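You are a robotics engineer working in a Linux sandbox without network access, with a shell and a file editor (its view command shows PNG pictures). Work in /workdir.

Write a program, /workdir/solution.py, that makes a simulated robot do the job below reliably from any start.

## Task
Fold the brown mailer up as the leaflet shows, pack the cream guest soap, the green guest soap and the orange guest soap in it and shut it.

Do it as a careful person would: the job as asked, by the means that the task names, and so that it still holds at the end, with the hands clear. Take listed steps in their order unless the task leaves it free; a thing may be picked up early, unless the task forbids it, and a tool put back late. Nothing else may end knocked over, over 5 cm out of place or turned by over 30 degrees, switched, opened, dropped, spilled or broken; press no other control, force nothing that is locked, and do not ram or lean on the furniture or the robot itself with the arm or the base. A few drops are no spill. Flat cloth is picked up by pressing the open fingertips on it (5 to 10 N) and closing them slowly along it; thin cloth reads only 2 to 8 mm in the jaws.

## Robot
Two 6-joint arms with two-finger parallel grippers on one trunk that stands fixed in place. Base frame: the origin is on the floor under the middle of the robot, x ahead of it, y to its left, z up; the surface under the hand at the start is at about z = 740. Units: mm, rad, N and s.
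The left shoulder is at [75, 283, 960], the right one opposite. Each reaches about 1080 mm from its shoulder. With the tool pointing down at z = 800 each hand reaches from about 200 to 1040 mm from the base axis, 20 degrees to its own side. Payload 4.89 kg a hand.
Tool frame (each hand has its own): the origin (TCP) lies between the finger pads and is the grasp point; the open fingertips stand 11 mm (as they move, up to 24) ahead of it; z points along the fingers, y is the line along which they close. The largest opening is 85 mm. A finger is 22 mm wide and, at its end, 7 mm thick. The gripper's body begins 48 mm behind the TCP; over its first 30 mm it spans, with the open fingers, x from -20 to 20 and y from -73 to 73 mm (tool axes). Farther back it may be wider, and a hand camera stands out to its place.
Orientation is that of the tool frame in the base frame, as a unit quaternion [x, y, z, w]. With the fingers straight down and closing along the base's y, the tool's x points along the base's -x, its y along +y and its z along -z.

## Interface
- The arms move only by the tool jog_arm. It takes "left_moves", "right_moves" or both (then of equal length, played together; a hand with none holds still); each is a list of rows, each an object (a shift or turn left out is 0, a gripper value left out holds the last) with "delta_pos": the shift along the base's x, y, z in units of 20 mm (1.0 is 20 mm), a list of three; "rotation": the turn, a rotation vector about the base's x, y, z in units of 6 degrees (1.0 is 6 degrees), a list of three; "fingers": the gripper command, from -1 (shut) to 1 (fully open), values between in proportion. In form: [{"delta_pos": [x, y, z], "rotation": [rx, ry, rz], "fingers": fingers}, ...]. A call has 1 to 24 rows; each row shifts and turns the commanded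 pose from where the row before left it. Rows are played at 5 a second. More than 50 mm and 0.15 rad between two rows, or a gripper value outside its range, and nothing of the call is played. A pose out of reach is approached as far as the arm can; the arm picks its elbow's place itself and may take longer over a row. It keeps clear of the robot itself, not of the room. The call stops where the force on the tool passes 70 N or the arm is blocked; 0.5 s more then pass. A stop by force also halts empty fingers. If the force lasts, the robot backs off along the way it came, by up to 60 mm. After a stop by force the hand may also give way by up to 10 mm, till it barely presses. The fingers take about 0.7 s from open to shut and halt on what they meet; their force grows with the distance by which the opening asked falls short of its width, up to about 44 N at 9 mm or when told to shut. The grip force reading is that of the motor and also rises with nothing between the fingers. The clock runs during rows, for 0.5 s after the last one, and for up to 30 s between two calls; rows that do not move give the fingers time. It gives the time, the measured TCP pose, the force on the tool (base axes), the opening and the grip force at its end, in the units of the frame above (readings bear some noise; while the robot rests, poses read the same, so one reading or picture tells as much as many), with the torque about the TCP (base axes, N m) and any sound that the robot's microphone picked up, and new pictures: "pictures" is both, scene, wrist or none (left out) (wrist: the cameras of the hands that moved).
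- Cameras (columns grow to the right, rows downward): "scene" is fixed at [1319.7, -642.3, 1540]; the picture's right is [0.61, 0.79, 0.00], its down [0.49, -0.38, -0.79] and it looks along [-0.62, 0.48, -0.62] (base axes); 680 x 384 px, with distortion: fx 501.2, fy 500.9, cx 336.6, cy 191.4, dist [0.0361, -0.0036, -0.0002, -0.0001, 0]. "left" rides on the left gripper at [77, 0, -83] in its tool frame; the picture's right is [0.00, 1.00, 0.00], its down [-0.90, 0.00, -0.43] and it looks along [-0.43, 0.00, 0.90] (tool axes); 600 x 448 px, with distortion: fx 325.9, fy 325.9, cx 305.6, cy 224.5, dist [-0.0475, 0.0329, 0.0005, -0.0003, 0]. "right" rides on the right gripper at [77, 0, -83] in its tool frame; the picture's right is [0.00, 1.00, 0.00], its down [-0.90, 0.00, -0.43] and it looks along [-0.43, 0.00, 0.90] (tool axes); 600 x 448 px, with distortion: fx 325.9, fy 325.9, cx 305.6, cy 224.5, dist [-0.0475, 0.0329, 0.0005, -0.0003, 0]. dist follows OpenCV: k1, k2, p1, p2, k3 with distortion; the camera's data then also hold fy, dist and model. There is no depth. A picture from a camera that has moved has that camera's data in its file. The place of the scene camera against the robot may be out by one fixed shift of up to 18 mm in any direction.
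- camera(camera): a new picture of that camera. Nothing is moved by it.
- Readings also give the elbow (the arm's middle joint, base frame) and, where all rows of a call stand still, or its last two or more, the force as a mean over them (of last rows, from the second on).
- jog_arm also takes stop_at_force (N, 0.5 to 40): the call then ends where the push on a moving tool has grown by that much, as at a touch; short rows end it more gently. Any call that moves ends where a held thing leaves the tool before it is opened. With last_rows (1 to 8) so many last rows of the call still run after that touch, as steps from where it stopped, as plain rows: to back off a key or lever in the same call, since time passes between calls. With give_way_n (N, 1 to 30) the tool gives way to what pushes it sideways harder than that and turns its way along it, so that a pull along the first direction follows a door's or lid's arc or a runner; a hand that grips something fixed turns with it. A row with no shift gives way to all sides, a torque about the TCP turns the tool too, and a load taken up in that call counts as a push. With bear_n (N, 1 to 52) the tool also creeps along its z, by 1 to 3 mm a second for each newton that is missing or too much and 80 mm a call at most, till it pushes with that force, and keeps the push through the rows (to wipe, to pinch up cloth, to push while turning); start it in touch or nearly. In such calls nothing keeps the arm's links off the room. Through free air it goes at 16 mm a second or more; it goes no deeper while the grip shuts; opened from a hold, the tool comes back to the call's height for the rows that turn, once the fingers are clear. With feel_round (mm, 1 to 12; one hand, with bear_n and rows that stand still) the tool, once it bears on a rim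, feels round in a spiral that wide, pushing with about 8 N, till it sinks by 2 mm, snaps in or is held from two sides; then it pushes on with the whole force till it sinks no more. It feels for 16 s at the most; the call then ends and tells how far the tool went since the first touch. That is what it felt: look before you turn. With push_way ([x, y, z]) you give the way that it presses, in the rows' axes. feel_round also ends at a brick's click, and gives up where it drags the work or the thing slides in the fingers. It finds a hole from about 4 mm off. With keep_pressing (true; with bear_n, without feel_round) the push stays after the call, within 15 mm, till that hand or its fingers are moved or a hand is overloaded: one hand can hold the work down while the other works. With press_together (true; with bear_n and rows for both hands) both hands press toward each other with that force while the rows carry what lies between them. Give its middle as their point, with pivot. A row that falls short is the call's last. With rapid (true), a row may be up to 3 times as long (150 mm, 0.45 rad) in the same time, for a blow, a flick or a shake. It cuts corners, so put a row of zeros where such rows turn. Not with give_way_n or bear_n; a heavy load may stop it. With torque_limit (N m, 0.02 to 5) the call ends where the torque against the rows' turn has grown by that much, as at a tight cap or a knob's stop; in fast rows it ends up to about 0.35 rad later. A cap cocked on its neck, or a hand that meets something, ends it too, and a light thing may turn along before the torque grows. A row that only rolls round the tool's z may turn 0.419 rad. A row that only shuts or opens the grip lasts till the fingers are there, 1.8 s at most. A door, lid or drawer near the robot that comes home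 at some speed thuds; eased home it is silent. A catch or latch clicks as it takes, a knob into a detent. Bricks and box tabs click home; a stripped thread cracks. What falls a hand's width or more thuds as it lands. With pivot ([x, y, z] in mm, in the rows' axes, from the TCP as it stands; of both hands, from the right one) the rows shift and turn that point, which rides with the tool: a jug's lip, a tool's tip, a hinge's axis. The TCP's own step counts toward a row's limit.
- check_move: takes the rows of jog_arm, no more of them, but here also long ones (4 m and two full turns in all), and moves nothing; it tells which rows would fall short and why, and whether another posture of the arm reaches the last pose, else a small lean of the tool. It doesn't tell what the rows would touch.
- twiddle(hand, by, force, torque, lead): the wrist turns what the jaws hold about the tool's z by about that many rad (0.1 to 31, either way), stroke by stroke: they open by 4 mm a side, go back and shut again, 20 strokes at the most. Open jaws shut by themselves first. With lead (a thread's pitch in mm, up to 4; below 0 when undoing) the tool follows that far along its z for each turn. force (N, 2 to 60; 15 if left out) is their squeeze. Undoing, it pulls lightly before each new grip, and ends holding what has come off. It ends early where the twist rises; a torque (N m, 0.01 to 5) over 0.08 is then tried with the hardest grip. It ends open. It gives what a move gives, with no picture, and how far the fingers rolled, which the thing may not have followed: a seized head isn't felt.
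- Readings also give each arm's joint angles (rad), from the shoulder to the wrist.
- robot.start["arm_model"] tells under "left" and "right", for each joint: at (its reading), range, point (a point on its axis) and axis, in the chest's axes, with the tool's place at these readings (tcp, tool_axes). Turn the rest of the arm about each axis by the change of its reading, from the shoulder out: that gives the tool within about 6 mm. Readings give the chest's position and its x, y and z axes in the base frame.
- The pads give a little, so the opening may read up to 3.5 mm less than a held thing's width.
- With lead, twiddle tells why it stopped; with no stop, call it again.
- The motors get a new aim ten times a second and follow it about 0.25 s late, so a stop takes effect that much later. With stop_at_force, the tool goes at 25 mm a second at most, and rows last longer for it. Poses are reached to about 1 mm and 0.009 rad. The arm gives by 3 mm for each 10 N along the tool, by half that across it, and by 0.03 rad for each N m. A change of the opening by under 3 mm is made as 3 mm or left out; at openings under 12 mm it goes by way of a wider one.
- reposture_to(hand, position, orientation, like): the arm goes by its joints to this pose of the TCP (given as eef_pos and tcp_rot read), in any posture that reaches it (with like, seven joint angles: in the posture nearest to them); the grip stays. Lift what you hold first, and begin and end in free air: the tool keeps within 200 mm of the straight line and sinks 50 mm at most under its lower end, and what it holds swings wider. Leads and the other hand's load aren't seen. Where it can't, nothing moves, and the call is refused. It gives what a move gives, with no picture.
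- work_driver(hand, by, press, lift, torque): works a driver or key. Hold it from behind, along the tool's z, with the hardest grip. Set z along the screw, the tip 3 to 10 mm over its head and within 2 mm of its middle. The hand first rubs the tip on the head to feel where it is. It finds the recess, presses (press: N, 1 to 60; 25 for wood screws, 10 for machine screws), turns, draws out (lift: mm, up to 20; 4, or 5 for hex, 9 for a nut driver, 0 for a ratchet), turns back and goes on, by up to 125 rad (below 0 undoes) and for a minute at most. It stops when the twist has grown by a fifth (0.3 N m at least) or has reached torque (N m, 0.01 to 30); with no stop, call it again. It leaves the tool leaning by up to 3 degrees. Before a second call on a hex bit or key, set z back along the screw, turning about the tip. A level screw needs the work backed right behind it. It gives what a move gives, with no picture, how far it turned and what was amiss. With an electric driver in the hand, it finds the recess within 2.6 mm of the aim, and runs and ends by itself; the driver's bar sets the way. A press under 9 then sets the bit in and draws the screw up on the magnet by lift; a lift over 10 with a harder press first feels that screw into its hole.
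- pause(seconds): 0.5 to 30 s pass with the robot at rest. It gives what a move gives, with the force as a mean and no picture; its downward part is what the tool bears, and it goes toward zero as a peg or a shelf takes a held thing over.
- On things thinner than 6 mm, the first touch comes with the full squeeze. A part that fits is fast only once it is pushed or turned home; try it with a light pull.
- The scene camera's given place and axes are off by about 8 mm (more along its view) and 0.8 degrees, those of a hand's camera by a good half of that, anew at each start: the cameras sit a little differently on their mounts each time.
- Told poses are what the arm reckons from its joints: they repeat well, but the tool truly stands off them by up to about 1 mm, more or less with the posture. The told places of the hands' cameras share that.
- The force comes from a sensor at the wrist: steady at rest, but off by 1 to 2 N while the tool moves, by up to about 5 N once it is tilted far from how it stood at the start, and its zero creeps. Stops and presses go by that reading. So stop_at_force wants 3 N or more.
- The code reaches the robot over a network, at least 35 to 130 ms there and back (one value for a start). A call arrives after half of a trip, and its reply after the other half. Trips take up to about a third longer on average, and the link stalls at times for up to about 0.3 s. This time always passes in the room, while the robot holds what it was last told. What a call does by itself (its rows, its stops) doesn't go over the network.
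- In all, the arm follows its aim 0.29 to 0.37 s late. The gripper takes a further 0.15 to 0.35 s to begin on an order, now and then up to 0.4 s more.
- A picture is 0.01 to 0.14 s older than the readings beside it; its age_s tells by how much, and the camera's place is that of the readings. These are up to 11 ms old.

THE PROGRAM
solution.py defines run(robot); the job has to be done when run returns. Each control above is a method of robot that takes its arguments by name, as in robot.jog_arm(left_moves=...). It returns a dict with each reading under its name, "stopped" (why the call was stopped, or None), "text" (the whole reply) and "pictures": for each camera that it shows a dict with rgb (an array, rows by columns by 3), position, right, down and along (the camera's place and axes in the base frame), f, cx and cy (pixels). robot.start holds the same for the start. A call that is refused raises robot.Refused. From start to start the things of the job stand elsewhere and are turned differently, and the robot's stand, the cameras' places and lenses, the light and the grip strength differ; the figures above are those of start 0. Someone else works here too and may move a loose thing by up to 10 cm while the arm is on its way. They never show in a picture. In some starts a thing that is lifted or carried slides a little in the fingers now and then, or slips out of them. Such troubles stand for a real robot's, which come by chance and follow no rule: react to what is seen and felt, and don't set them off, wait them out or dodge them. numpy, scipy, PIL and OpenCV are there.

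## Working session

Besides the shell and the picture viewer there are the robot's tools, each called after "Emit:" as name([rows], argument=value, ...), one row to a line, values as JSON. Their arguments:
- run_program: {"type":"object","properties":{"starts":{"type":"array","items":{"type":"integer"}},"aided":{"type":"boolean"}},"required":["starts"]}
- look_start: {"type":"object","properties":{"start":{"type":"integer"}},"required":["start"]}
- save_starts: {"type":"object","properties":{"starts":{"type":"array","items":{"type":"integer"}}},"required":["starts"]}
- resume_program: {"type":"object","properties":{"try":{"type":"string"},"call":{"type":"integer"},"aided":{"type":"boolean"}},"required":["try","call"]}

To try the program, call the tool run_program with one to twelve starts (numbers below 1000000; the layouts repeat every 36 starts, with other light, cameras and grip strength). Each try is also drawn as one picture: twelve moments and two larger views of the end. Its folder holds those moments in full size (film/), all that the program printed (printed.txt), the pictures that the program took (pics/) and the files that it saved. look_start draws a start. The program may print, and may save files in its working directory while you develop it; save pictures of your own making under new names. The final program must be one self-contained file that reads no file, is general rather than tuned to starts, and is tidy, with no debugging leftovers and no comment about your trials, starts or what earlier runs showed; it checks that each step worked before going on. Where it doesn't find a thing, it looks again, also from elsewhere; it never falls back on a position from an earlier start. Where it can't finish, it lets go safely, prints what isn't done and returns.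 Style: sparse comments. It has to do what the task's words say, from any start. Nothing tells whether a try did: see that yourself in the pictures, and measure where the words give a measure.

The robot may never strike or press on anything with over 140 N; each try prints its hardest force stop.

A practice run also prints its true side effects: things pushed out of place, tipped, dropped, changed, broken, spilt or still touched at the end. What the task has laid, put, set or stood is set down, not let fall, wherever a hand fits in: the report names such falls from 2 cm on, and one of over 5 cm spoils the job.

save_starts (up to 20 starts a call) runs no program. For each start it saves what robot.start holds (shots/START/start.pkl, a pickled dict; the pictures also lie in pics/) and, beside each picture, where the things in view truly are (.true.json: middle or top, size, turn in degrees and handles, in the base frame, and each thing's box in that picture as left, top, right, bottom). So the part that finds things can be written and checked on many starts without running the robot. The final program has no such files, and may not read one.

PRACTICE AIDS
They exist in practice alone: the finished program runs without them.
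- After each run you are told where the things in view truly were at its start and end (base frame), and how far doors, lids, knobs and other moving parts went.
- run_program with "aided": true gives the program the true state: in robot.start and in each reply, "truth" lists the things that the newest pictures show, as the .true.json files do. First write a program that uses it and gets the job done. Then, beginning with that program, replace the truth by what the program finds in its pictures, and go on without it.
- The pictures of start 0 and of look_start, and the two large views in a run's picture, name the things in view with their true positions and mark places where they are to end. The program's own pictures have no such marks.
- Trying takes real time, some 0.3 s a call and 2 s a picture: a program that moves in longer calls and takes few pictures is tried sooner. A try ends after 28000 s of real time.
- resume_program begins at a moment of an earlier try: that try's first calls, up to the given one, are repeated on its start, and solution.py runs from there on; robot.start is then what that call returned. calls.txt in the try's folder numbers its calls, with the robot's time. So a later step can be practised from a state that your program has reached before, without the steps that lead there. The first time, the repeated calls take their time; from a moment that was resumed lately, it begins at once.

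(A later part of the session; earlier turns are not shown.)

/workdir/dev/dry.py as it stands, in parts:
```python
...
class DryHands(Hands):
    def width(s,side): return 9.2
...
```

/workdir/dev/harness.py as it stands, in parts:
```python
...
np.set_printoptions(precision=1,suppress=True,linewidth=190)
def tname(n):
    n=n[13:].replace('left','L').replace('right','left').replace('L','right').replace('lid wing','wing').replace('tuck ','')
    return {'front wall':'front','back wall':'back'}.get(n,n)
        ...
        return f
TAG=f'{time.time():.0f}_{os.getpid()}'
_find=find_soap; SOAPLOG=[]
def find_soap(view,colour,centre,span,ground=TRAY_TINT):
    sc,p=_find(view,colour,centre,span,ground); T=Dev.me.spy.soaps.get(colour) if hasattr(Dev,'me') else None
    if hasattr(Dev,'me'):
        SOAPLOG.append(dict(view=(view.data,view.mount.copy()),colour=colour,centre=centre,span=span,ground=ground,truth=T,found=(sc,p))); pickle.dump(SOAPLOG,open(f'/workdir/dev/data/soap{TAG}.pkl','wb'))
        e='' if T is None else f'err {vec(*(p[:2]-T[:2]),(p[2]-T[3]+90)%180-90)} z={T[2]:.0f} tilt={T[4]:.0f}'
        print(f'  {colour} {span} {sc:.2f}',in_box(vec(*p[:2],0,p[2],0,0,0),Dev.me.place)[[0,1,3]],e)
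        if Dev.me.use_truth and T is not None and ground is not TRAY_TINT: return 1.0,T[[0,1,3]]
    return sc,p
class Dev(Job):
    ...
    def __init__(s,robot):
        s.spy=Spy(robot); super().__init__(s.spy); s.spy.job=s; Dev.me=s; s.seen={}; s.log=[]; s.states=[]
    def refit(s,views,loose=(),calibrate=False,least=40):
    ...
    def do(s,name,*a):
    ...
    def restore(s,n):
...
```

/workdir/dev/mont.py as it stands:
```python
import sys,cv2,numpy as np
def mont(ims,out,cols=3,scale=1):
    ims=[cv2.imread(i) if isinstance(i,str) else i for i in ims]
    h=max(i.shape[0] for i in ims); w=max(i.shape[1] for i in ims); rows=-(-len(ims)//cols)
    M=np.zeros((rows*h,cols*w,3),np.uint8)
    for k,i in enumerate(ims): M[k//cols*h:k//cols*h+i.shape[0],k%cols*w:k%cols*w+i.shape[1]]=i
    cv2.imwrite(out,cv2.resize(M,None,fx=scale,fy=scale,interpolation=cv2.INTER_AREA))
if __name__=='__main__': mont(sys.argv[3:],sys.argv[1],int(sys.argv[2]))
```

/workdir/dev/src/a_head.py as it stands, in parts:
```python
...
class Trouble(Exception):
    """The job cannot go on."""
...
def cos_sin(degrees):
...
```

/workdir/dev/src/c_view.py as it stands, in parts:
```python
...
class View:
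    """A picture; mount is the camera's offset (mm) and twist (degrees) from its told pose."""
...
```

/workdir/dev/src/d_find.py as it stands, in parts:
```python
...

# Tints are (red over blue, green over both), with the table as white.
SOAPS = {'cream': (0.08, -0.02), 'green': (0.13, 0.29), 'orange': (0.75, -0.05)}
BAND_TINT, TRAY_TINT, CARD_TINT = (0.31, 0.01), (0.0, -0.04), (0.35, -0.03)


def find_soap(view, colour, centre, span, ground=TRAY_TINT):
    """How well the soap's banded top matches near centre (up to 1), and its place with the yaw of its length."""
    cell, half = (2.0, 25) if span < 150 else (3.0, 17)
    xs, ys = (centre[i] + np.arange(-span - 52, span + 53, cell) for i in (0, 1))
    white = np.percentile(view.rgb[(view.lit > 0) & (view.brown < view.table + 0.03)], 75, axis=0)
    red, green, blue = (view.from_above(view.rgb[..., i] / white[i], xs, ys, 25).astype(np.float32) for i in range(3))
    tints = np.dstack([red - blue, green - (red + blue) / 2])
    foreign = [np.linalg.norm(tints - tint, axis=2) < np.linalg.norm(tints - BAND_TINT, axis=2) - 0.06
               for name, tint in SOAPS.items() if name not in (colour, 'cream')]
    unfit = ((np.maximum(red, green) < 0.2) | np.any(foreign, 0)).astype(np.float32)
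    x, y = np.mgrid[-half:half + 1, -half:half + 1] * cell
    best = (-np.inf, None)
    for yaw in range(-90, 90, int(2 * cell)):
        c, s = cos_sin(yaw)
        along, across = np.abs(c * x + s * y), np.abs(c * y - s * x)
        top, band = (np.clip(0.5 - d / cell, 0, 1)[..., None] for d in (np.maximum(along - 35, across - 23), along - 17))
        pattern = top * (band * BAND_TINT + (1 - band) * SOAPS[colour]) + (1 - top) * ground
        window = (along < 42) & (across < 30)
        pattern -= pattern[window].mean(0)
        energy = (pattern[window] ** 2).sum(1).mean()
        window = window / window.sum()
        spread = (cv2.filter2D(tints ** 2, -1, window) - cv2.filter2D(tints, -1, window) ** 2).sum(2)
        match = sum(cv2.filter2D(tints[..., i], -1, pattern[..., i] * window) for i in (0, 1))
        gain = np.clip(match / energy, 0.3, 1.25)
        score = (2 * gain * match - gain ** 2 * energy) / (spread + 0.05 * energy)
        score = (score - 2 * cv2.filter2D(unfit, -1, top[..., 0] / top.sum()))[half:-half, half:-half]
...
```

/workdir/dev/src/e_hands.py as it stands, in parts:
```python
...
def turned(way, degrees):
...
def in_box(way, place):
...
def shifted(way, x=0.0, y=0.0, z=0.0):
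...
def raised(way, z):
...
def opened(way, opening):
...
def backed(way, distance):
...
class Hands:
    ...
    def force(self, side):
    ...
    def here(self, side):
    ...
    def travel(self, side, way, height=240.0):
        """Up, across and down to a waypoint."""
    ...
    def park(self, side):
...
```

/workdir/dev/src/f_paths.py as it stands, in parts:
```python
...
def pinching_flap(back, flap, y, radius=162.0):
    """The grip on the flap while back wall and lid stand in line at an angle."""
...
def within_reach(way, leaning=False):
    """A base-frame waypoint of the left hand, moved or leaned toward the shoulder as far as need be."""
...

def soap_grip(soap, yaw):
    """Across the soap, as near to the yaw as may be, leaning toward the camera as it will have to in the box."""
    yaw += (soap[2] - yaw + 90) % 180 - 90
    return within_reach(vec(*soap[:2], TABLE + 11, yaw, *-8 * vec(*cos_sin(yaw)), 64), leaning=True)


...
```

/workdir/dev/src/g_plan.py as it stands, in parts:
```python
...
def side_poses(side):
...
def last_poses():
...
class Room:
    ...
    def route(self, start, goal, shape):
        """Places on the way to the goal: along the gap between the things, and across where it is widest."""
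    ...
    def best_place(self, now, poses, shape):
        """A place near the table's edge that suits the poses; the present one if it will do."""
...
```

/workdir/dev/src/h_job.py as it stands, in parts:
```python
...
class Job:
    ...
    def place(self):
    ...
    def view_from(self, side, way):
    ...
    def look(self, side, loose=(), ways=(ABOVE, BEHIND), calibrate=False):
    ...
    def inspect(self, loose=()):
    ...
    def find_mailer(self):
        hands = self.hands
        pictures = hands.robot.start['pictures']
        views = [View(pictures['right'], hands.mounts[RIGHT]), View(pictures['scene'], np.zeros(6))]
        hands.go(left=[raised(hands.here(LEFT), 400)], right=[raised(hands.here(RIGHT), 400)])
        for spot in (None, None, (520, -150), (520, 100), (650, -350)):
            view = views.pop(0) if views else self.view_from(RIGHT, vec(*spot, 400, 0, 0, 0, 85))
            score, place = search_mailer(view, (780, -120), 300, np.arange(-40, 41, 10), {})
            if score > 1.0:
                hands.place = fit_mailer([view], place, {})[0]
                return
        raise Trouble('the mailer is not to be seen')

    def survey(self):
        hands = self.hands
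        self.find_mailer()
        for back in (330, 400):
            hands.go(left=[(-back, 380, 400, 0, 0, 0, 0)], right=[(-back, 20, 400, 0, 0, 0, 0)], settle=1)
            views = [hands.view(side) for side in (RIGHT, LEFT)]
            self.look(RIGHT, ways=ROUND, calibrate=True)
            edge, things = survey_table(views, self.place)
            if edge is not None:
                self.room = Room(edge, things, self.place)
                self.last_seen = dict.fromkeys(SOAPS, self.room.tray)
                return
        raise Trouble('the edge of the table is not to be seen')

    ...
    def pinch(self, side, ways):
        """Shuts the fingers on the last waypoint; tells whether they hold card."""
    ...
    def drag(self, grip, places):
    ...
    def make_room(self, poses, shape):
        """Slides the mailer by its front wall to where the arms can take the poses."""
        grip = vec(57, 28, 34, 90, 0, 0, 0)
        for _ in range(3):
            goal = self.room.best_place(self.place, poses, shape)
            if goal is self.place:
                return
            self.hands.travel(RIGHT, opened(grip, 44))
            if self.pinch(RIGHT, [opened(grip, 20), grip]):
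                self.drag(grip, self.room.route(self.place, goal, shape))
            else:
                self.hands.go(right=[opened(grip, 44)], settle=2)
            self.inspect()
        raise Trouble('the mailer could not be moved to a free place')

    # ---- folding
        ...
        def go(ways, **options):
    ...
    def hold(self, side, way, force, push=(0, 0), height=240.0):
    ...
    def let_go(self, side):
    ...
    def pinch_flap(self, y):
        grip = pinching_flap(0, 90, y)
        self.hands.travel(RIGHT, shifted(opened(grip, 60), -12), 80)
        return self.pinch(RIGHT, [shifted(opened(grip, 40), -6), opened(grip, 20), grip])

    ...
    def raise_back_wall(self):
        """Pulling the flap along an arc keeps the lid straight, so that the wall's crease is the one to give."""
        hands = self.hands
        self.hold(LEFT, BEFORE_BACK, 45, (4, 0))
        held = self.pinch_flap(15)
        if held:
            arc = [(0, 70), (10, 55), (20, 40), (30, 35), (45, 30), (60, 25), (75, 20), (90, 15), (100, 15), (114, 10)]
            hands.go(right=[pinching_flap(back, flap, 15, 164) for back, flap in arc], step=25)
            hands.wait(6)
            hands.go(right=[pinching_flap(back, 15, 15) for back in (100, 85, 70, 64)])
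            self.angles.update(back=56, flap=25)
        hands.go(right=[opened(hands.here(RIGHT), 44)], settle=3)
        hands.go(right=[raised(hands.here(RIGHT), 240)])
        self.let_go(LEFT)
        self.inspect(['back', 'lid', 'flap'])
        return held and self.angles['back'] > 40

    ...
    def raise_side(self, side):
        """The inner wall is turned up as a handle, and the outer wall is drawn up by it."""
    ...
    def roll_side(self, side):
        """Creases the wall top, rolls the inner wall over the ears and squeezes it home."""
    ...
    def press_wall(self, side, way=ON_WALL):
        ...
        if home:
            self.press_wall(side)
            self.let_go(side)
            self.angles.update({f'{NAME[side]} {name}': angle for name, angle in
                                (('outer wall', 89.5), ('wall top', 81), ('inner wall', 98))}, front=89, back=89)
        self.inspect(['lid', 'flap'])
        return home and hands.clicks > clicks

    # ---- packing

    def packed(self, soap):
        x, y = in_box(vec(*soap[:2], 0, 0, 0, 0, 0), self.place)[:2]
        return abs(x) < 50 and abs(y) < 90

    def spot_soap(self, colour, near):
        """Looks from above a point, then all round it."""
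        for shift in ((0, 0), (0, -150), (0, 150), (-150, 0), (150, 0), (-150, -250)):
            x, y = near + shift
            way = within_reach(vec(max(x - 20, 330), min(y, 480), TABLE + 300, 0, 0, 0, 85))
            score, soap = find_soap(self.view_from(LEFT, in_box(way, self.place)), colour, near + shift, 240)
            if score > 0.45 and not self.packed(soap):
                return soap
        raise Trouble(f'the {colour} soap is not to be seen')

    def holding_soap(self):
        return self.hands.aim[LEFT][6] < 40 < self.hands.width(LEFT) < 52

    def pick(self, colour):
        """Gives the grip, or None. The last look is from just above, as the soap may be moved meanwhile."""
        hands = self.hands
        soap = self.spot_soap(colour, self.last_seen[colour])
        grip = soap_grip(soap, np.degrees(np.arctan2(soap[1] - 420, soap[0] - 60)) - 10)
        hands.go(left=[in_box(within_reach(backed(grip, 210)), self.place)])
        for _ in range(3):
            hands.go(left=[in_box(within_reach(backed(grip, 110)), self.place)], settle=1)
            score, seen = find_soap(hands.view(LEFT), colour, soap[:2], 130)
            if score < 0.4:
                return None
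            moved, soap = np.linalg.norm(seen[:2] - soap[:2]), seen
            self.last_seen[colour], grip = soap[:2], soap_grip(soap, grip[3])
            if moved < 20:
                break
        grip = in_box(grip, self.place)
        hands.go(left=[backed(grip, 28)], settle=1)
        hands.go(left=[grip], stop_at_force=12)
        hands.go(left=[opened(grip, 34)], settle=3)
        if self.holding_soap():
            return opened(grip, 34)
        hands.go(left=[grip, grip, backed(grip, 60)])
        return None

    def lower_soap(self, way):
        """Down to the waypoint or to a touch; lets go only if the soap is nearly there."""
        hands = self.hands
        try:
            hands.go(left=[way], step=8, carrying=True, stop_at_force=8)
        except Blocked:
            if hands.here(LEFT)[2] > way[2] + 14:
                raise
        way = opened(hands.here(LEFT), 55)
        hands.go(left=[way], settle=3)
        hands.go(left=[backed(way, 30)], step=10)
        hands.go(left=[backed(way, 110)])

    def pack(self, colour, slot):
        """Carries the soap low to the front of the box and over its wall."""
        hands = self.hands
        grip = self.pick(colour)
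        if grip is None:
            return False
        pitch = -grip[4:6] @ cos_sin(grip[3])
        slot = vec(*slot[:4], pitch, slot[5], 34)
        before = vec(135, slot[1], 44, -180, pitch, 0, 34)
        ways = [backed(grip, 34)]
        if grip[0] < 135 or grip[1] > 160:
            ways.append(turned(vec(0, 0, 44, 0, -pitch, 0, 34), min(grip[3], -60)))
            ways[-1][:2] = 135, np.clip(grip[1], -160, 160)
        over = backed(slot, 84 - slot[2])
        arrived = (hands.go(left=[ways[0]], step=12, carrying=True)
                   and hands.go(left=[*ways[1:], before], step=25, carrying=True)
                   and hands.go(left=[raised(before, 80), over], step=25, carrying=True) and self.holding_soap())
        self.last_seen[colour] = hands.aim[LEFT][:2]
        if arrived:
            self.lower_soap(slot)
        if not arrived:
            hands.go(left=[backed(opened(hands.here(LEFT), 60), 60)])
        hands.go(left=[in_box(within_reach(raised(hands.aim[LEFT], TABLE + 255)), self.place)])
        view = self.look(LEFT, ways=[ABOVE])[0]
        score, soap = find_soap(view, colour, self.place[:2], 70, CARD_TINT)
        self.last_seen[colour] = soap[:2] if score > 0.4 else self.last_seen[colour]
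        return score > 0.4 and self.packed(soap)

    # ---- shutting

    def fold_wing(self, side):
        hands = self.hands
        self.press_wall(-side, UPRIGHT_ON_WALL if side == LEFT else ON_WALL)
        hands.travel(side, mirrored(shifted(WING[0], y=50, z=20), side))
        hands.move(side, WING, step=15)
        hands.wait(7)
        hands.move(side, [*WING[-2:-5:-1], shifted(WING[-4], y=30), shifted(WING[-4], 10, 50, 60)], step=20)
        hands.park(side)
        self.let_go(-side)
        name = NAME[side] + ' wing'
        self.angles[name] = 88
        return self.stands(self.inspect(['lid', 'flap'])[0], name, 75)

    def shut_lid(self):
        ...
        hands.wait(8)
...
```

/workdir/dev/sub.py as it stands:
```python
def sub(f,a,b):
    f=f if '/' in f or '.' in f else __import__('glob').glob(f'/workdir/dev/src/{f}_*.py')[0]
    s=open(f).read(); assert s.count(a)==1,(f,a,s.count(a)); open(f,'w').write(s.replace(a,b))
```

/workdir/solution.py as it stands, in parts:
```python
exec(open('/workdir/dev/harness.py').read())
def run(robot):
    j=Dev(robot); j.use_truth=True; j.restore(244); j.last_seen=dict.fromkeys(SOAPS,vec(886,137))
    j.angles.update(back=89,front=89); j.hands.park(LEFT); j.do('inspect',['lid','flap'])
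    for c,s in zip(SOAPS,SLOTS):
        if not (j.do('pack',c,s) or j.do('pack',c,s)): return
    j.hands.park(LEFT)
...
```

```bash
cd /workdir && cut -c1-260 runs/050_start33/trace.txt | tail -26; ls runs/050_start33 runs/050_start33/pics; diff <(cut -c1-130 runs/049_start33/trace.txt | sed -n 6,18p) <(cut -c1-130 runs/050_start33/trace.txt | sed -n 6,18p)
```

```text
245 jog t=606 L[-26 588 240 -62 0 0] w61.6 F(0 1 1) r[-56 -315 330 58 0 0] w59.6 F(0 0 -1)  | flap=30 Rtop=81 Router=90 Rinner=98 back=89 d=[0. 0. 0.]
inspect[]
246 jog t=610 l[-26 588 240 -62 0 0] w61.6 F(0 1 1) R[47 1 248 0 16 -0] w82.3 F(1 0 0)  | flap=30 Ltop=81 Rtop=81 front=89 LfrontE=90 Linner=98 Rinner=98 back=89 d=[0. 0. 0.]
248 jog t=612 l[-26 587 240 -62 0 0] w61.6 F(0 1 1) R[-73 0 306 -0 -0 0] w82.3 F(1 0 -1)  | flap=30 Rtop=81 Ltop=81 back=89 Rinner=98 Linner=98 Router=90 Louter=90 d=[0. 0. 0.]
250 jog t=616 l[-26 588 240 -62 0 0] w61.6 F(-0 1 1) R[-56 -318 338 58 -0 -0] w59.9 F(0 1 -1)  | flap=30 Rtop=81 Router=90 Rinner=98 d=[0. 0. 0.]
pack['cream']
251 jog t=620 L[331 156 292 -2 -0 0] w84.8 F(-0 1 -0) r[-56 -318 330 58 -0 -0] w59.9 F(0 0 -1)  | flap=30 Rtop=81 Router=90 Rinner=98 Ltop=81 front=89 Louter=90 d=[0. 0. 0.]
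253 jog t=624 L[409 171 224 -104 -5 10] w64.7 F(-1 -0 1) r[-56 -318 330 58 -0 -0] w59.9 F(0 0 -1)  | flap=30 Rtop=81 Router=90 Rinner=98 front=89 d=[0. 0. 0.]
254 jog t=626 L[428 148 119 -104 -5 10] w64.7 F(-1 1 1) r[-56 -318 330 58 -0 -0] w59.9 F(0 1 -0)  | flap=30 Rtop=81 Router=90 Rinner=98 front=89 Ltop=81 Louter=90 d=[0. 0. 0.]
256 jog t=628 L[434 134 39 -104 -5 10] w64.7 F(-1 -0 1) r[-56 -318 330 58 -0 -0] w59.9 F(0 0 -0)  | flap=30 Rtop=81 Router=90 Rinner=98 front=89 Ltop=81 Louter=90 d=[0. 0. 0.]
257 jog t=630 L[437 129 11 -104 -5 10] w64.7 F(-0 -0 0) r[-56 -318 330 58 -0 -0] w59.9 F(0 0 -1)  | flap=30 Rtop=81 Router=90 Rinner=98 front=89 Louter=90 Ltop=81 d=[0. 0. 0.]
258 jog t=631 L[436 130 17 -104 -5 10] w47.3 F(-1 1 0) r[-56 -318 330 58 -0 -0] w59.9 F(0 0 -1)  | flap=30 Rtop=81 Router=90 Rinner=98 front=89 Louter=90 Ltop=81 d=[0. 0. 0.]
259 jog t=632 L[433 135 45 -104 -5 10] w47.3 F(-0 1 -0) r[-56 -318 330 58 -0 -0] w59.9 F(0 0 -1)  | flap=30 Rtop=81 Router=90 Rinner=98 front=89 Ltop=81 Louter=90 d=[0. 0. 0.]
260 jog t=634 L[329 70 43 -131 -0 6] w32.8 F(1 0 0) r[-56 -318 330 58 -0 -0] w59.9 F(0 0 -0)  STOP stopped in row 6 (left hand): the held thing left the tool; the commanded pose is now the  | front=89 Ltop=81 Louter=90 flap=30 Rinner=98 Rtop=81 Router=90 back=
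261 jog t=636 L[328 76 99 -131 0 6] w59.9 F(-1 1 0) r[-56 -318 330 58 -0 -0] w59.9 F(0 1 -0)  | front=89 Ltop=81 Louter=90 flap=30 Rtop=81 Rinner=98 Router=90 d=[0. 0. 0.]
262 jog t=638 L[328 76 256 -131 -0 6] w59.9 F(0 0 1) r[-56 -318 330 58 -0 -0] w59.9 F(-0 1 -0)  | flap=30 Rtop=81 front=89 Router=90 Ltop=81 Rinner=98 Louter=90 d=[0. 0. 0.]
263 jog t=643 L[48 -0 248 0 16 -0] w83.2 F(0 1 0) r[-56 -318 330 58 -0 -0] w59.9 F(-0 0 -1)  | flap=30 Ltop=81 Rtop=81 front=89 Rinner=98 back=89 Louter=90 Router=90 d=[0. 0. 0.]
pack['cream']
265 jog t=647 L[324 135 300 -2 -0 -0] w83.2 F(0 1 1) r[-56 -318 330 58 -0 -0] w59.9 F(-0 0 -0)  | flap=30 Rtop=81 Router=90 Rinner=98 front=89 Ltop=81 Linner=98 Louter=90 d=[0. 0. 0.]
267 jog t=650 L[363 94 226 46 -7 -5] w63.3 F(1 1 0) r[-56 -318 330 58 -0 -0] w59.9 F(0 0 -0)  | flap=30 Rtop=81 front=89 Router=90 Rinner=98 Ltop=81 Louter=90 d=[0. 0. 0.]
268 jog t=651 L[391 97 120 46 -8 -5] w63.3 F(0 -0 0) r[-56 -318 330 58 -0 -0] w59.9 F(0 0 -0)  | flap=30 front=89 Rtop=81 Router=90 Rinner=98 Ltop=81 Louter=90 d=[0. 0. 0.]
270 jog t=653 L[409 107 39 44 -8 -5] w63.3 F(1 0 1) r[-56 -318 330 58 -0 -0] w59.9 F(-0 -0 -1)  | flap=30 front=89 Rtop=81 Router=90 Rinner=98 Ltop=81 Louter=90 d=[0. 0. 0.]
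271 jog t=655 L[411 108 27 44 -7 -5] w63.6 F(1 1 3) r[-56 -318 330 58 -0 -0] w59.9 F(0 0 -0)  STOP stopped in row 1 (left hand): the force on the tool changed by as much as was asked; the c | flap=30 front=89 Rtop=81 Router=90 Rinner=98 Ltop=81 Louter=90 d=[0.
runs/050_start33:
calls.txt
film
film.png
pics
printed.txt
solution.py
trace.txt

runs/050_start33/pics:
296_right.json
296_right.png
298_right.json
298_right.png
301_left.json
301_left.png
304_left.json
304_left.png
314_left.json
314_left.png
316_left.json
316_left.png
319_left.json
319_left.png
2,13c2,13
< 251 jog t=620 L[332 156 292 -2 0 -0] w84.8 F(-0 0 0) r[-56 -318 330 58 0 -0] w59.9 F(0 0 -0)  | flap=30 Rtop=81 Router=90 Rinner=9
< 253 jog t=624 L[409 170 224 -104 -5 10] w64.1 F(-1 0 0) r[-56 -318 330 58 0 -0] w59.9 F(0 1 -1)  | flap=30 Rtop=81 Router=90 Rinne
< 254 jog t=626 L[428 148 119 -104 -5 10] w64.1 F(-0 0 2) r[-56 -318 330 58 0 -0] w59.9 F(0 0 -1)  | flap=30 Rtop=81 Router=90 Rinne
< 256 jog t=628 L[434 133 39 -104 -5 10] w64.1 F(-1 -0 1) r[-56 -318 330 58 0 -0] w59.9 F(0 0 -1)  | flap=30 Rtop=81 Router=90 Rinne
< 257 jog t=630 L[436 129 12 -104 -5 10] w64.1 F(0 -0 1) r[-56 -318 330 58 0 -0] w59.9 F(0 0 -0)  | flap=30 Rtop=81 Router=90 Rinner
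< 258 jog t=631 L[436 130 17 -104 -5 10] w47.3 F(-1 1 -0) r[-56 -318 330 58 0 -0] w59.9 F(0 0 -1)  | flap=30 Rtop=81 Router=90 Rinne
< 259 jog t=633 L[434 135 44 -104 -5 10] w47.3 F(-0 1 -1) r[-56 -318 330 58 0 -0] w59.9 F(0 0 -0)  | flap=30 Rtop=81 Router=90 Rinne
< 260 jog t=636 L[134 -51 44 -180 9 -0] w47.3 F(0 0 -0) r[-56 -318 330 58 0 -0] w59.9 F(0 0 -1)  | front=89 Rtop=81 Rinner=98 Router
< 261 jog t=639 L[8 -38 82 -180 9 12] w47.3 F(-0 1 -1) r[-56 -318 330 58 0 -0] w59.9 F(0 0 -1)  | Rtop=81 front=89 Rinner=98 Router=
< 262 jog t=642 L[-3 -52 16 -180 9 12] w47.3 F(-1 1 -0) r[-56 -318 330 58 0 -0] w59.9 F(0 0 -1)  | Rinner=98 Rtop=81 Router=90 front
< 263 jog t=644 L[-3 -52 13 -180 9 12] w55.2 F(-0 1 0) r[-56 -318 330 58 0 -0] w59.9 F(0 0 -0)  | Rinner=98 Rtop=81 Router=90 front=
< 264 jog t=646 L[2 -46 46 -180 9 12] w55.2 F(-1 1 -0) r[-56 -318 330 58 0 -0] w59.9 F(0 0 -0)  | Rtop=81 Rinner=98 Router=90 front=
---
> 251 jog t=620 L[331 156 292 -2 -0 0] w84.8 F(-0 1 -0) r[-56 -318 330 58 -0 -0] w59.9 F(0 0 -1)  | flap=30 Rtop=81 Router=90 Rinner
> 253 jog t=624 L[409 171 224 -104 -5 10] w64.7 F(-1 -0 1) r[-56 -318 330 58 -0 -0] w59.9 F(0 0 -1)  | flap=30 Rtop=81 Router=90 Rin
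> 254 jog t=626 L[428 148 119 -104 -5 10] w64.7 F(-1 1 1) r[-56 -318 330 58 -0 -0] w59.9 F(0 1 -0)  | flap=30 Rtop=81 Router=90 Rinn
> 256 jog t=628 L[434 134 39 -104 -5 10] w64.7 F(-1 -0 1) r[-56 -318 330 58 -0 -0] w59.9 F(0 0 -0)  | flap=30 Rtop=81 Router=90 Rinn
> 257 jog t=630 L[437 129 11 -104 -5 10] w64.7 F(-0 -0 0) r[-56 -318 330 58 -0 -0] w59.9 F(0 0 -1)  | flap=30 Rtop=81 Router=90 Rinn
> 258 jog t=631 L[436 130 17 -104 -5 10] w47.3 F(-1 1 0) r[-56 -318 330 58 -0 -0] w59.9 F(0 0 -1)  | flap=30 Rtop=81 Router=90 Rinne
> 259 jog t=632 L[433 135 45 -104 -5 10] w47.3 F(-0 1 -0) r[-56 -318 330 58 -0 -0] w59.9 F(0 0 -1)  | flap=30 Rtop=81 Router=90 Rinn
> 260 jog t=634 L[329 70 43 -131 -0 6] w32.8 F(1 0 0) r[-56 -318 330 58 -0 -0] w59.9 F(0 0 -0)  STOP stopped in row 6 (left hand): t
> 261 jog t=636 L[328 76 99 -131 0 6] w59.9 F(-1 1 0) r[-56 -318 330 58 -0 -0] w59.9 F(0 1 -0)  | front=89 Ltop=81 Louter=90 flap=30
> 262 jog t=638 L[328 76 256 -131 -0 6] w59.9 F(0 0 1) r[-56 -318 330 58 -0 -0] w59.9 F(-0 1 -0)  | flap=30 Rtop=81 front=89 Router=
> 263 jog t=643 L[48 -0 248 0 16 -0] w83.2 F(0 1 0) r[-56 -318 330 58 -0 -0] w59.9 F(-0 0 -1)  | flap=30 Ltop=81 Rtop=81 front=89 Ri
> pack['cream']
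```

```bash
cd /workdir && python3 dev/mont.py v/m1.png 3 runs/050_start33/pics/316_left.png runs/050_start33/pics/319_left.png $(ls runs/050_start33/film/* | tail -1); ls runs/050_start33/film; tail -5 runs/050_start33/calls.txt
```

```text
00_601s.png
01_601s.png
02_601s.png
03_633s.png
04_633s.png
05_633s.png
06_633s.png
07_633s.png
08_633s.png
09_655s.png
10_655s.png
11_655s.png
267 649.5 s jog_arm
268 651.1 s jog_arm
269 651.2 s camera
270 653.4 s jog_arm
271 655.1 s jog_arm
```

View /workdir/v/m1.png

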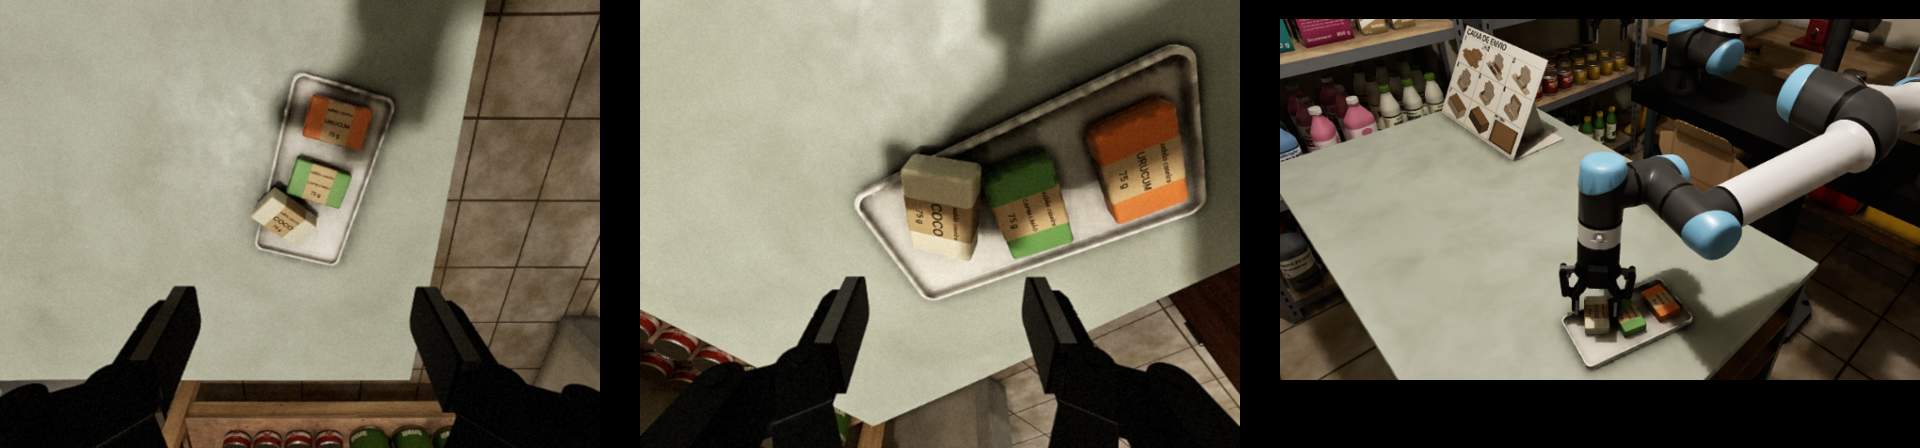

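```bash
cd /workdir && python3 - <<'E'
import sys,re; sys.path.insert(0,'dev')
from sub import sub
s=open('dev/src/h_job.py').read()
a=s.index('    # ---- packing'); b=s.index('    # ---- shutting')
s=s[:a]+'''    # ---- packing

    def in_mailer(self, soap):
        """The soap's place in the box frame, or None if it lies outside."""
        x, y, _, yaw = in_box(vec(*soap[:2], 0, soap[2], 0, 0, 0), self.place)[:4]
        return vec(x, y, (yaw + 90) % 180 - 90) if abs(x) < 56 and abs(y) < 90 else None

    def contents(self, colours):
        """The soaps that are seen in the box."""
        view = self.look(LEFT, ways=[ABOVE])[0]
        found = {colour: find_soap(view, colour, self.place[:2], 70, boxed=True) for colour in colours}
        return {colour: soap for colour, (score, soap) in found.items()
                if score > 0.35 and self.in_mailer(soap) is not None}

    def spot_soap(self, colour):
        """Looks from above where it was last, then all round."""
        near, tray = self.last_seen[colour], self.room.tray
        for spot in (near, tray, near + [0, -150], near + [0, 150], near + [-150, 0], self.place[:2] + [150, 0]):
            way = vec(max(spot[0] - 20, 400), np.clip(spot[1], self.place[1] - 50, 480), TABLE + 300, 0, 0, 0, 85)
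            score, soap = find_soap(self.view_from(LEFT, in_box(within_reach(way), self.place)), colour, spot, 240)
            if score > 0.42 and self.in_mailer(soap) is None:
                return soap
        raise Trouble(f'the {colour} soap is not to be seen')

    def holding_soap(self):
        return 15 < self.hands.aim[LEFT][6] < self.hands.width(LEFT) - 6

    def approach(self, colour, soap, endwise):
        """Gives the grip, or None. The last look is from just above, as the soap may be moved meanwhile."""
        hands = self.hands
        grip = soap_grip(soap, np.degrees(np.arctan2(soap[1] - 420, soap[0] - 60)) - 45, endwise)
        hands.travel(LEFT, in_box(within_reach(backed(grip, 230)), self.place))
        for _ in range(3):
            hands.go(left=[in_box(within_reach(backed(grip, 110)), self.place)], settle=1)
            score, seen = find_soap(hands.view(LEFT), colour, soap[:2], 130)
            if score < 0.35:
                break
            moved, soap = np.linalg.norm(seen[:2] - soap[:2]), seen
            self.last_seen[colour], grip = soap[:2], soap_grip(soap, grip[3], endwise)
            if moved < 20:
                return in_box(grip, self.place)
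        return None

    def lower(self, way, force):
        """Down to the waypoint or to a touch; gives where the hand is then."""
        try:
            self.hands.go(left=[way], step=8, carrying=True, stop_at_force=force)
        except Blocked:
            pass
        return self.hands.here(LEFT)

    def grasp(self, grip, width):
        """Gives the grip as it was taken, or None."""
        hands = self.hands
        hands.go(left=[backed(grip, max(hands.here(LEFT)[2] - 10, 60) / 2 + 20)])
        reached = self.lower(grip, 10)
        if reached[2] > grip[2] + 1:
            reached = backed(reached, 3)
        hands.go(left=[opened(reached, width - 12)], settle=3)
        if abs(hands.width(LEFT) - width) < 5:
            return hands.here(LEFT)
        hands.go(left=[reached, reached, backed(reached, 90)])
        return None

    def release(self):
        hands = self.hands
        way = opened(hands.here(LEFT), hands.width(LEFT) + 8)
        hands.go(left=[way], settle=3)
        hands.go(left=[backed(way, 30)], step=10)
        hands.go(left=[backed(way, 110)])

    def carry(self, ways):
        return self.hands.go(left=ways, step=25, carrying=True) and self.holding_soap()

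    def carry_to_front(self, grip, y, yaw):
        """Low over the table, round the box."""
        ways = [backed(grip, 34)]
        height, pitch = ways[0][2], -grip[4:6] @ cos_sin(grip[3])
        for spot, turn in (((max(grip[0], 135), grip[1]), grip[3]), ((135, y), yaw)):
            ways.append(shifted(turned(vec(0, 0, height, 0, -pitch, 0, grip[6]), turn), *spot))
        return self.carry(ways if grip[0] < 130 else ways[::2])

    def set_down(self):
        self.lower(raised(self.hands.here(LEFT), 8), 6)
        self.release()

    def stow(self, grip, slot, boxed):
        """Takes the held soap to its slot. If it meets something on the way in, it is set down before the box."""
        hands = self.hands
        extra, pitch = grip[2] - 11, -grip[4:6] @ cos_sin(grip[3])
        slot = vec(*slot[:4], pitch, slot[5], grip[6])
        over = backed(slot, 84 + extra - slot[2])
        before = vec(135, slot[1], 80 + extra, -180, pitch, 0, grip[6])
        if boxed:
            arrived = self.carry([backed(grip, 40), backed(slot, 34 + extra)])
        else:
            arrived = self.carry_to_front(grip, slot[1], -180) and self.carry([before, over])
        if arrived and self.lower(slot, 8)[2] > slot[2] + extra + 14 and self.holding_soap():
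            self.carry([over, before])
            self.set_down()
        else:
            self.release()

    def pack(self, colour, slot):
        """A soap that is hemmed in is taken by its ends and moved to the free table first."""
        hands = self.hands
        hemmed, soap = False, self.contents([colour]).get(colour)
        for _ in range(8):
            boxed = soap is not None
            if boxed:
                x, y, yaw = self.in_mailer(soap)
                if hemmed or abs(x - slot[0]) < 11 and abs(y - slot[1]) < 5 and abs(yaw) < 8:
                    return True
                grip = vec(x, y, 11, yaw - 180, 8, np.clip(-y / 4.3, -12, 12), 56)
                hands.travel(LEFT, backed(grip, 200))
            else:
                grip = self.approach(colour, self.spot_soap(colour), hemmed)
            if grip is not None:
                endwise = grip[6] > 80
                grip = self.grasp(grip, 70 if endwise else 46)
                hemmed = grip is None and not endwise
            if grip is not None:
                if not endwise:
                    self.stow(grip, slot, boxed)
                elif self.carry_to_front(grip, 0, -90):
                    self.set_down()
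                else:
                    self.release()
                self.last_seen[colour] = hands.aim[LEFT][:2]
            hands.go(left=[in_box(within_reach(backed(hands.aim[LEFT], TABLE + 250 - hands.aim[LEFT][2])), self.place)])
            soap = self.contents([colour]).get(colour)
        return False

    def pack_between(self, colour):
        others = self.contents([other for other in SOAPS if other != colour])
        middle = np.mean([self.in_mailer(soap)[1] for soap in others.values()]) if len(others) == 2 else 0
        return self.pack(colour, shifted(SLOTS[2], y=middle))

'''+s[b:]
s=s.rstrip('\n')+'''

    # ---- the whole job

    def withdraw(self):
        """Lets go of whatever is held and takes both hands up, the way they came."""
        hands = self.hands
        if self.holding_soap():
            self.set_down()
        for side in sorted(NAME, key=lambda side: hands.force(side)[2]):
            way = hands.here(side)
            if hands.width(side) > way[6] + 1.5:
                way = opened(way, min(hands.width(side) + 20, 85))
            for _ in range(3):
                try:
                    hands.go(**{NAME[side]: [way, way, backed(way, np.clip(220 - way[2], 0, 150))]}, step=20)
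                    break
                except Blocked:
                    way = hands.here(side)

    def attempt(self, step, *arguments):
        for _ in range(4):
            try:
                if step(*arguments):
                    return
            except Blocked:
                self.withdraw()
                self.hands.park(LEFT)
                self.inspect()
        raise Trouble('it did not come out right in four attempts')

    def steps(self):
        yield 'finding the mailer', self.survey
        yield 'drawing the blank near', self.bring_blank
        yield 'raising the back wall', self.raise_back_wall
        yield 'raising the front wall', self.raise_front_wall
        yield 'squaring the back wall', self.square_back_wall
        for side in (RIGHT, LEFT):
            yield f'making room on the {NAME[side]}', self.make_room, side_poses(side), WALLED_SHAPE
            yield f'folding the {NAME[side]} ears in', self.fold_ears, side
            yield f'rolling the {NAME[side]} wall', self.fold_side, side
            yield f'locking the {NAME[side]} wall', self.lock_side, side
        yield 'making room for packing', self.make_room, last_poses(), BOX_SHAPE
        yield 'packing the cream soap', self.pack, 'cream', SLOTS[0]
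        yield 'packing the green soap', self.pack, 'green', SLOTS[1]
        yield 'packing the orange soap', self.pack_between, 'orange'
        for side in (LEFT, RIGHT):
            yield f'folding the {NAME[side]} wing', self.fold_wing, side
        yield 'shutting the lid', self.shut_lid


def run(robot):
    job = Job(robot)
    steps = list(job.steps())
    for i, (name, *step) in enumerate(steps):
        try:
            job.attempt(*step)
        except (Trouble, robot.Refused) as trouble:
            print(f'Stopped at {name}: {trouble}. Not done: ' + ', '.join(step[0] for step in steps[i:]) + '.')
            job.withdraw()
            return
    print('The mailer is folded, holds the three soaps and is shut.')
'''
open('dev/src/h_job.py','w').write(s)

sub('h',"""                self.last_seen = dict.fromkeys(SOAPS, self.room.tray)
                return
""","""                self.last_seen = dict.fromkeys(SOAPS, self.room.tray)
                return True
""")
sub('h',"""        grip = vec(57, 28, 34, 90, 0, 0, 0)
        for _ in range(3):
            goal = self.room.best_place(self.place, poses, shape)
            if goal is self.place:
                return
            self.hands.travel(RIGHT, opened(grip, 44))
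            if self.pinch(RIGHT, [opened(grip, 20), grip]):
                self.drag(grip, self.room.route(self.place, goal, shape))
            else:
                self.hands.go(right=[opened(grip, 44)], settle=2)
            self.inspect()
        raise Trouble('the mailer could not be moved to a free place')
""","""        grip = vec(57, 28, 34, 90, 0, 0, 0)
        goal = self.room.best_place(self.place, poses, shape)
        if goal is not self.place:
            self.hands.travel(RIGHT, opened(grip, 44))
            if self.pinch(RIGHT, [opened(grip, 20), grip]):
                self.drag(grip, self.room.route(self.place, goal, shape))
            else:
                self.hands.go(right=[opened(grip, 44)], settle=2)
            self.inspect()
        return self.room.best_place(self.place, poses, shape) is self.place
""")
sub('h',"""        hands = self.hands
        self.hold(-side, ON_FLOOR, 35)
        home = (self.raise_side(side) or self.raise_side(side)) and self.roll_side(side)
        hands.park(side)
        self.let_go(-side)
        clicks = hands.clicks
        if home:
            self.press_wall(side)
            self.let_go(side)
            self.angles.update({f'{NAME[side]} {name}': angle for name, angle in
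                                (('outer wall', 89.5), ('wall top', 81), ('inner wall', 98))}, front=89, back=89)
        self.inspect(['lid', 'flap'])
        return home and hands.clicks > clicks
""","""        hands = self.hands
        wall = NAME[side] + ' outer wall'
        self.hold(-side, ON_FLOOR, 35)
        hands.clicks = 0
        if wall not in self.angles and self.raise_side(side):
            self.angles[wall] = 60
        home = wall in self.angles and self.roll_side(side)
        hands.park(side)
        self.let_go(-side)
        if home:
            self.angles.update({wall: 89.5, NAME[side] + ' wall top': 81, NAME[side] + ' inner wall': 98},
                               front=89, back=89)
        else:
            self.inspect()
        return home

    def lock_side(self, side):
        self.press_wall(side)
        self.let_go(side)
        self.inspect(['lid', 'flap'])
        return self.hands.clicks > 0
""")
sub('h',"""        hands = self.hands
        self.press_wall(-side, UPRIGHT_ON_WALL if side == LEFT else ON_WALL)
""","""        hands = self.hands
        hands.park(LEFT)
        self.press_wall(-side, UPRIGHT_ON_WALL if side == LEFT else ON_WALL)
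""")
sub('h',"""        grip = pinching_flap(0, 90, y)
        self.hands.travel(RIGHT, shifted(opened(grip, 60), -12), 80)
""","""        back = self.angles.get('back', 0)
        grip = pinching_flap(back, 90 - back, y)
        self.hands.travel(RIGHT, shifted(opened(grip, 60), -12), grip[2] + 60)
""")
sub('h',"""            hands.go(right=[pinching_flap(back, flap, 15, 164) for back, flap in arc], step=25)
""","""            hands.go(right=[pinching_flap(back, flap, 15, 164) for back, flap in arc
                            if back >= self.angles.get('back', 0)], step=25)
""")
sub('f','''def soap_grip(soap, yaw):
    """Across the soap, as near to the yaw as may be, leaning toward the camera as it will have to in the box."""
    yaw += (soap[2] - yaw + 90) % 180 - 90
    return within_reach(vec(*soap[:2], TABLE + 11, yaw, *-8 * vec(*cos_sin(yaw)), 64), leaning=True)
''','''def soap_grip(soap, yaw, endwise):
    """As near to the yaw as may be, leaning toward the camera as the hand will have to in the box."""
    turn, z, opening = (90, 15, 85) if endwise else (0, 11, 64)
    yaw += (soap[2] + turn - yaw + 90) % 180 - 90
    return within_reach(vec(*soap[:2], TABLE + z, yaw, *-8 * vec(*cos_sin(yaw)), opening), leaning=True)
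''')
sub('d',"""# Tints are (red over blue, green over both), with the table as white.
SOAPS = {'cream': (0.08, -0.02), 'green': (0.13, 0.29), 'orange': (0.75, -0.05)}
BAND_TINT, TRAY_TINT, CARD_TINT = (0.31, 0.01), (0.0, -0.04), (0.35, -0.03)


def find_soap(view, colour, centre, span, ground=TRAY_TINT):
""","""# Tints are (red over blue, green over both, half the brightness), with the table as white.
SOAPS = {'cream': (0.08, -0.02, 0.5), 'green': (0.13, 0.29, 0.3), 'orange': (0.75, -0.05, 0.26)}
BAND_TINT, TRAY_TINT, CARD_TINT = (0.31, 0.01, 0.36), (0.0, -0.04, 0.45), (0.22, -0.02, 0.1)


def find_soap(view, colour, centre, span, boxed=False):
""")
sub('d',"""    tints = np.dstack([red - blue, green - (red + blue) / 2])
    foreign = [np.linalg.norm(tints - tint, axis=2) < np.linalg.norm(tints - BAND_TINT, axis=2) - 0.06
               for name, tint in SOAPS.items() if name not in (colour, 'cream')]
    unfit = ((np.maximum(red, green) < 0.2) | np.any(foreign, 0)).astype(np.float32)
""","""    tints = np.dstack([red - blue, green - (red + blue) / 2, (red + green + blue) / 6])
    nearness = {name: np.linalg.norm((tints - tint)[..., :2], axis=2) for name, tint in {**SOAPS, 'band': BAND_TINT}.items()}
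    foreign = [nearness[name] < nearness['band'] - 0.06 for name in ('green', 'orange') if name != colour]
    unfit = ((np.maximum(red, green) < 0.2) | np.any(foreign, 0)).astype(np.float32)
    # Brightness tells only against the dark floor of the box.
    ground, count = (CARD_TINT, 3) if boxed else (TRAY_TINT, 2)
    tints = np.ascontiguousarray(tints[..., :count])
""")
sub('d',"""        pattern = top * (band * BAND_TINT + (1 - band) * SOAPS[colour]) + (1 - top) * ground
""","""        pattern = (top * (band * BAND_TINT + (1 - band) * SOAPS[colour]) + (1 - top) * ground)[..., :count]
""")
sub('d',"for i in (0, 1))\n        gain","for i in range(count))\n        gain")
s=open('dev/harness.py').read()
s=s.replace("def find_soap(view,colour,centre,span,ground=TRAY_TINT):\n    sc,p=_find(view,colour,centre,span,ground)","def find_soap(view,colour,centre,span,boxed=False):\n    sc,p=_find(view,colour,centre,span,boxed)").replace("ground=ground,truth=T","boxed=boxed,truth=T,place=Dev.me.place.copy()")
s=s.replace("if Dev.me.use_truth and T is not None and ground is not TRAY_TINT: return 1.0,T[[0,1,3]]","if Dev.me.use_truth and T is not None and boxed: return 1.0,T[[0,1,3]]")
s+='''    def attempt(s,step,*a):
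        def f(*a):
            try: return s.do(step.__name__,*a)
            except Blocked as e: print('  BLOCKED',step.__name__,f'#{s.spy.n}',str(e)[:100]); raise
        super().attempt(f,*a)
    def flow(s,first=0,last=99):
        try:
            for name,*st in list(s.steps())[first:last]: s.attempt(*st)
            print('DONE')
        except Trouble as e: print('TROUBLE',name,e)
'''
open('dev/harness.py','w').write(s)
open('solution.py','w').write('''exec(open('/workdir/dev/harness.py').read())
def run(robot):
    j=Dev(robot); j.use_truth=True; j.restore(244); j.last_seen=dict.fromkeys(SOAPS,vec(886,137))
    j.angles.update(back=89,front=89); j.hands.park(LEFT); j.do('inspect',['lid','flap'])
    j.flow(13)
''')
E
python3 -c "
exec(open('/workdir/dev/harness.py').read())
L=pickle.load(open('dev/data/soap1798400435_4890.pkl','rb'))
for d in L[:3]: print(_find(View(*d['view']),d['colour'],d['centre'],d['span'],d['span']==70))
for c in ('green','orange'): print(_find(View(*d['view']),c,d['centre'],d['span'],d['span']==70))
"
```

```text
(np.float64(0.7076223008592388), array([957., 118.,  78.]))
(np.float64(0.6998563291927816), array([957., 118.,  78.]))
(np.float64(0.5921235741497741), array([525., -78.,   2.]))
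(np.float64(0.181206659371729), array([525., -78.,   2.]))
(np.float64(0.0975848742210079), array([541., -72.,  86.]))
```

Emit:
resume_program(try="047_start33", call=244, aided=true)

```text
start 33: the program crashed; ended at 615 s after 6 calls; force stops 0; side effects: none; picture: runs/051_start33/film.png
truly, at the start (base frame, mm): brown mailer middle [892.0, -267.0, 741.0], turned 89.0 degrees; cream guest soap middle [958.0, 118.0, 755.0], turned 77.0 degrees; brown mailer inside top [888.0, -267.0, 743.0], turned 89.0 degrees; green guest soap middle [886.0, 137.0, 755.0], turned 72.0 degrees; orange guest soap middle [815.0, 156.0, 755.0], turned 76.0 degrees; brown mailer tuck flap middle [650.0, -264.0, 741.0], turned to -0.0 degrees (shut 90.0, open 0.0); brown mailer lid middle [728.0, -265.0, 741.0], turned to -0.0 degrees (shut 90.0, open 0.0); brown mailer left lid wing middle [725.0, -372.0, 741.0], turned to 0.0 degrees (shut 90.0, open 0.0); guest soap tray middle [886.0, 137.0, 746.0], turned 75.0 degrees; brown mailer right lid wing middle [728.0, -159.0, 741.0], turned to 0.0 degrees (shut 90.0, open 0.0); brown mailer back wall middle [809.0, -266.0, 741.0], turned to -0.0 degrees (shut 90.0, open 0.0); brown mailer left back ear middle [809.0, -386.0, 741.0], turned to 0.0 degrees (shut 90.0, open 0.0); brown mailer right back ear middle [812.0, -147.0, 741.0], turned to 0.0 degrees (shut 90.0, open 0.0)
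truly, at the end (base frame, mm): brown mailer middle [525.0, -26.0, 741.0], turned 92.0 degrees; cream guest soap middle [958.0, 118.0, 755.0], turned 77.0 degrees; brown mailer inside top [521.0, -26.0, 743.0], turned 92.0 degrees; green guest soap middle [886.0, 137.0, 755.0], turned 72.0 degrees; orange guest soap middle [815.0, 156.0, 755.0], turned 76.0 degrees; brown mailer left lid wing middle [468.0, -134.0, 851.0], turned to 0.1 degrees (shut 90.0, open 0.0); brown mailer tuck flap middle [475.0, -27.0, 924.0], turned to 30.0 degrees (shut 90.0, open 0.0); brown mailer left wall top middle [527.0, -121.0, 795.0], turned to 81.3 degrees (shut 90.0, open 0.0); brown mailer left outer wall middle [527.0, -125.0, 768.0], turned to 89.5 degrees (shut 90.0, open 0.0); brown mailer left inner wall middle [527.0, -118.0, 770.0], turned to 97.9 degrees (shut 90.0, open 0.0); brown mailer lid middle [466.0, -28.0, 849.0], turned to -1.3 degrees (shut 90.0, open 0.0)
truly, parts that move: brown mailer tuck flap turns from 90 (shut) to 0 (open) degrees: -0 at the start, -0 to 30 on the way, 30 at the end; brown mailer lid turns from 90 (shut) to 0 (open) degrees: -0 at the start, -1.3 to -0 on the way, -1.3 at the end; brown mailer left lid wing turns from 90 (shut) to 0 (open) degrees: 0 at the start, 0 to 0.1 on the way, 0.1 at the end; brown mailer right lid wing turns from 90 (shut) to 0 (open) degrees: 0 at the start, -0.7 to 0 on the way, -0.7 at the end; brown mailer back wall turns from 90 (shut) to 0 (open) degrees: -0 at the start, -0 to 89.2 on the way, 89.2 at the end; brown mailer left back ear turns from 90 (shut) to 0 (open) degrees: 0 at the start, 0 to 0 on the way, 0 at the end; brown mailer right back ear turns from 90 (shut) to 0 (open) degrees: 0 at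 the start, 0 to 0 on the way, 0 at the end; brown mailer left wall top turns from 90 (shut) to 0 (open) degrees: 81.3 at the start, 81.3 to 81.3 on the way, 81.3 at the end
restored 244 0.2
  #249 True moved [0. 0. 0.] err [-1.2  1.  -0.3] lid=-1(+1) flap=30(-3) |  
inspect[] -> 0 #250 t=615
Traceback (most recent call last):
  File "solution.py", line 5, in run
    j.flow(13)
    ~~~~~~^^^^
  File "<string>", line 86, in flow
  File "<string>", line 83, in attempt
  File "/workdir/dev/src/h_job.py", line 515, in attempt
    if step(*arguments):
       ~~~~^^^^^^^^^^^^
  File "<string>", line 81, in f
  File "<string>", line 66, in do
  File "/workdir/dev/src/h_job.py", line 96, in make_room
    goal = self.room.best_place(self.place, poses, shape)
  File "/workdir/dev/src/g_plan.py", line 83, in best_place
    best = max((vec(self.edge + x, y, 0) for x in (58, 90, 120, 160) for y in range(-100, 300, 12)), key=merit)
  File "/workdir/dev/src/g_plan.py", line 81, in merit
    return min(self.margin(place, poses, shape), 30) - 0.02 * np.linalg.norm(place[:2] - now[:2])
               ~~~~~~~~~~~^^^^^^^^^^^^^^^^^^^^^
  File "/workdir/dev/src/g_plan.py", line 75, in margin
    margins.append(np.hypot(self.tent.query(balls[:, [0, 2]])[0], beside).min() - 44)
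                            ^^^^^^^^^
AttributeError: 'Room' object has no attribute 'tent'
```

```bash
cd /workdir && python3 - <<'E'
s=open('dev/harness.py').read()
s=s.replace("def tname(n):","""_print=print
def print(*a,**k):
    _print(*a,**k,file=open('log.txt','a')) if 'robot_link' in sys.argv[0] or os.environ.get('X') is None and os.path.exists('solution.py') and not os.path.exists('dev') else _print(*a,**k)
def tname(n):""",1)
s=s.replace("print('DONE')","print('DONE'); _print('DONE')").replace("print('TROUBLE',name,e)","print('TROUBLE',name,e); _print('TROUBLE',name,e)")
s=s.replace("TAG=f'{time.time():.0f}_{os.getpid()}'","TAG=f'{time.time():.0f}_{os.getpid()}_{np.random.randint(1000)}'")
s=s.replace("s.seen={}; s.log=[]; s.states=[]","s.seen={}; s.log=[]; s.states=[]; print('TAG',TAG)")
open('dev/harness.py','w').write(s)
open('solution.py','w').write('''exec(open('/workdir/dev/harness.py').read())
def run(robot):
    Dev(robot).flow()
''')
E
df -h /workdir | tail -1; du -sh dev/data runs; nproc
```

```text
/dev/vda        252G  2.0G   80G   3% /
45M	dev/data
441M	runs
2
```

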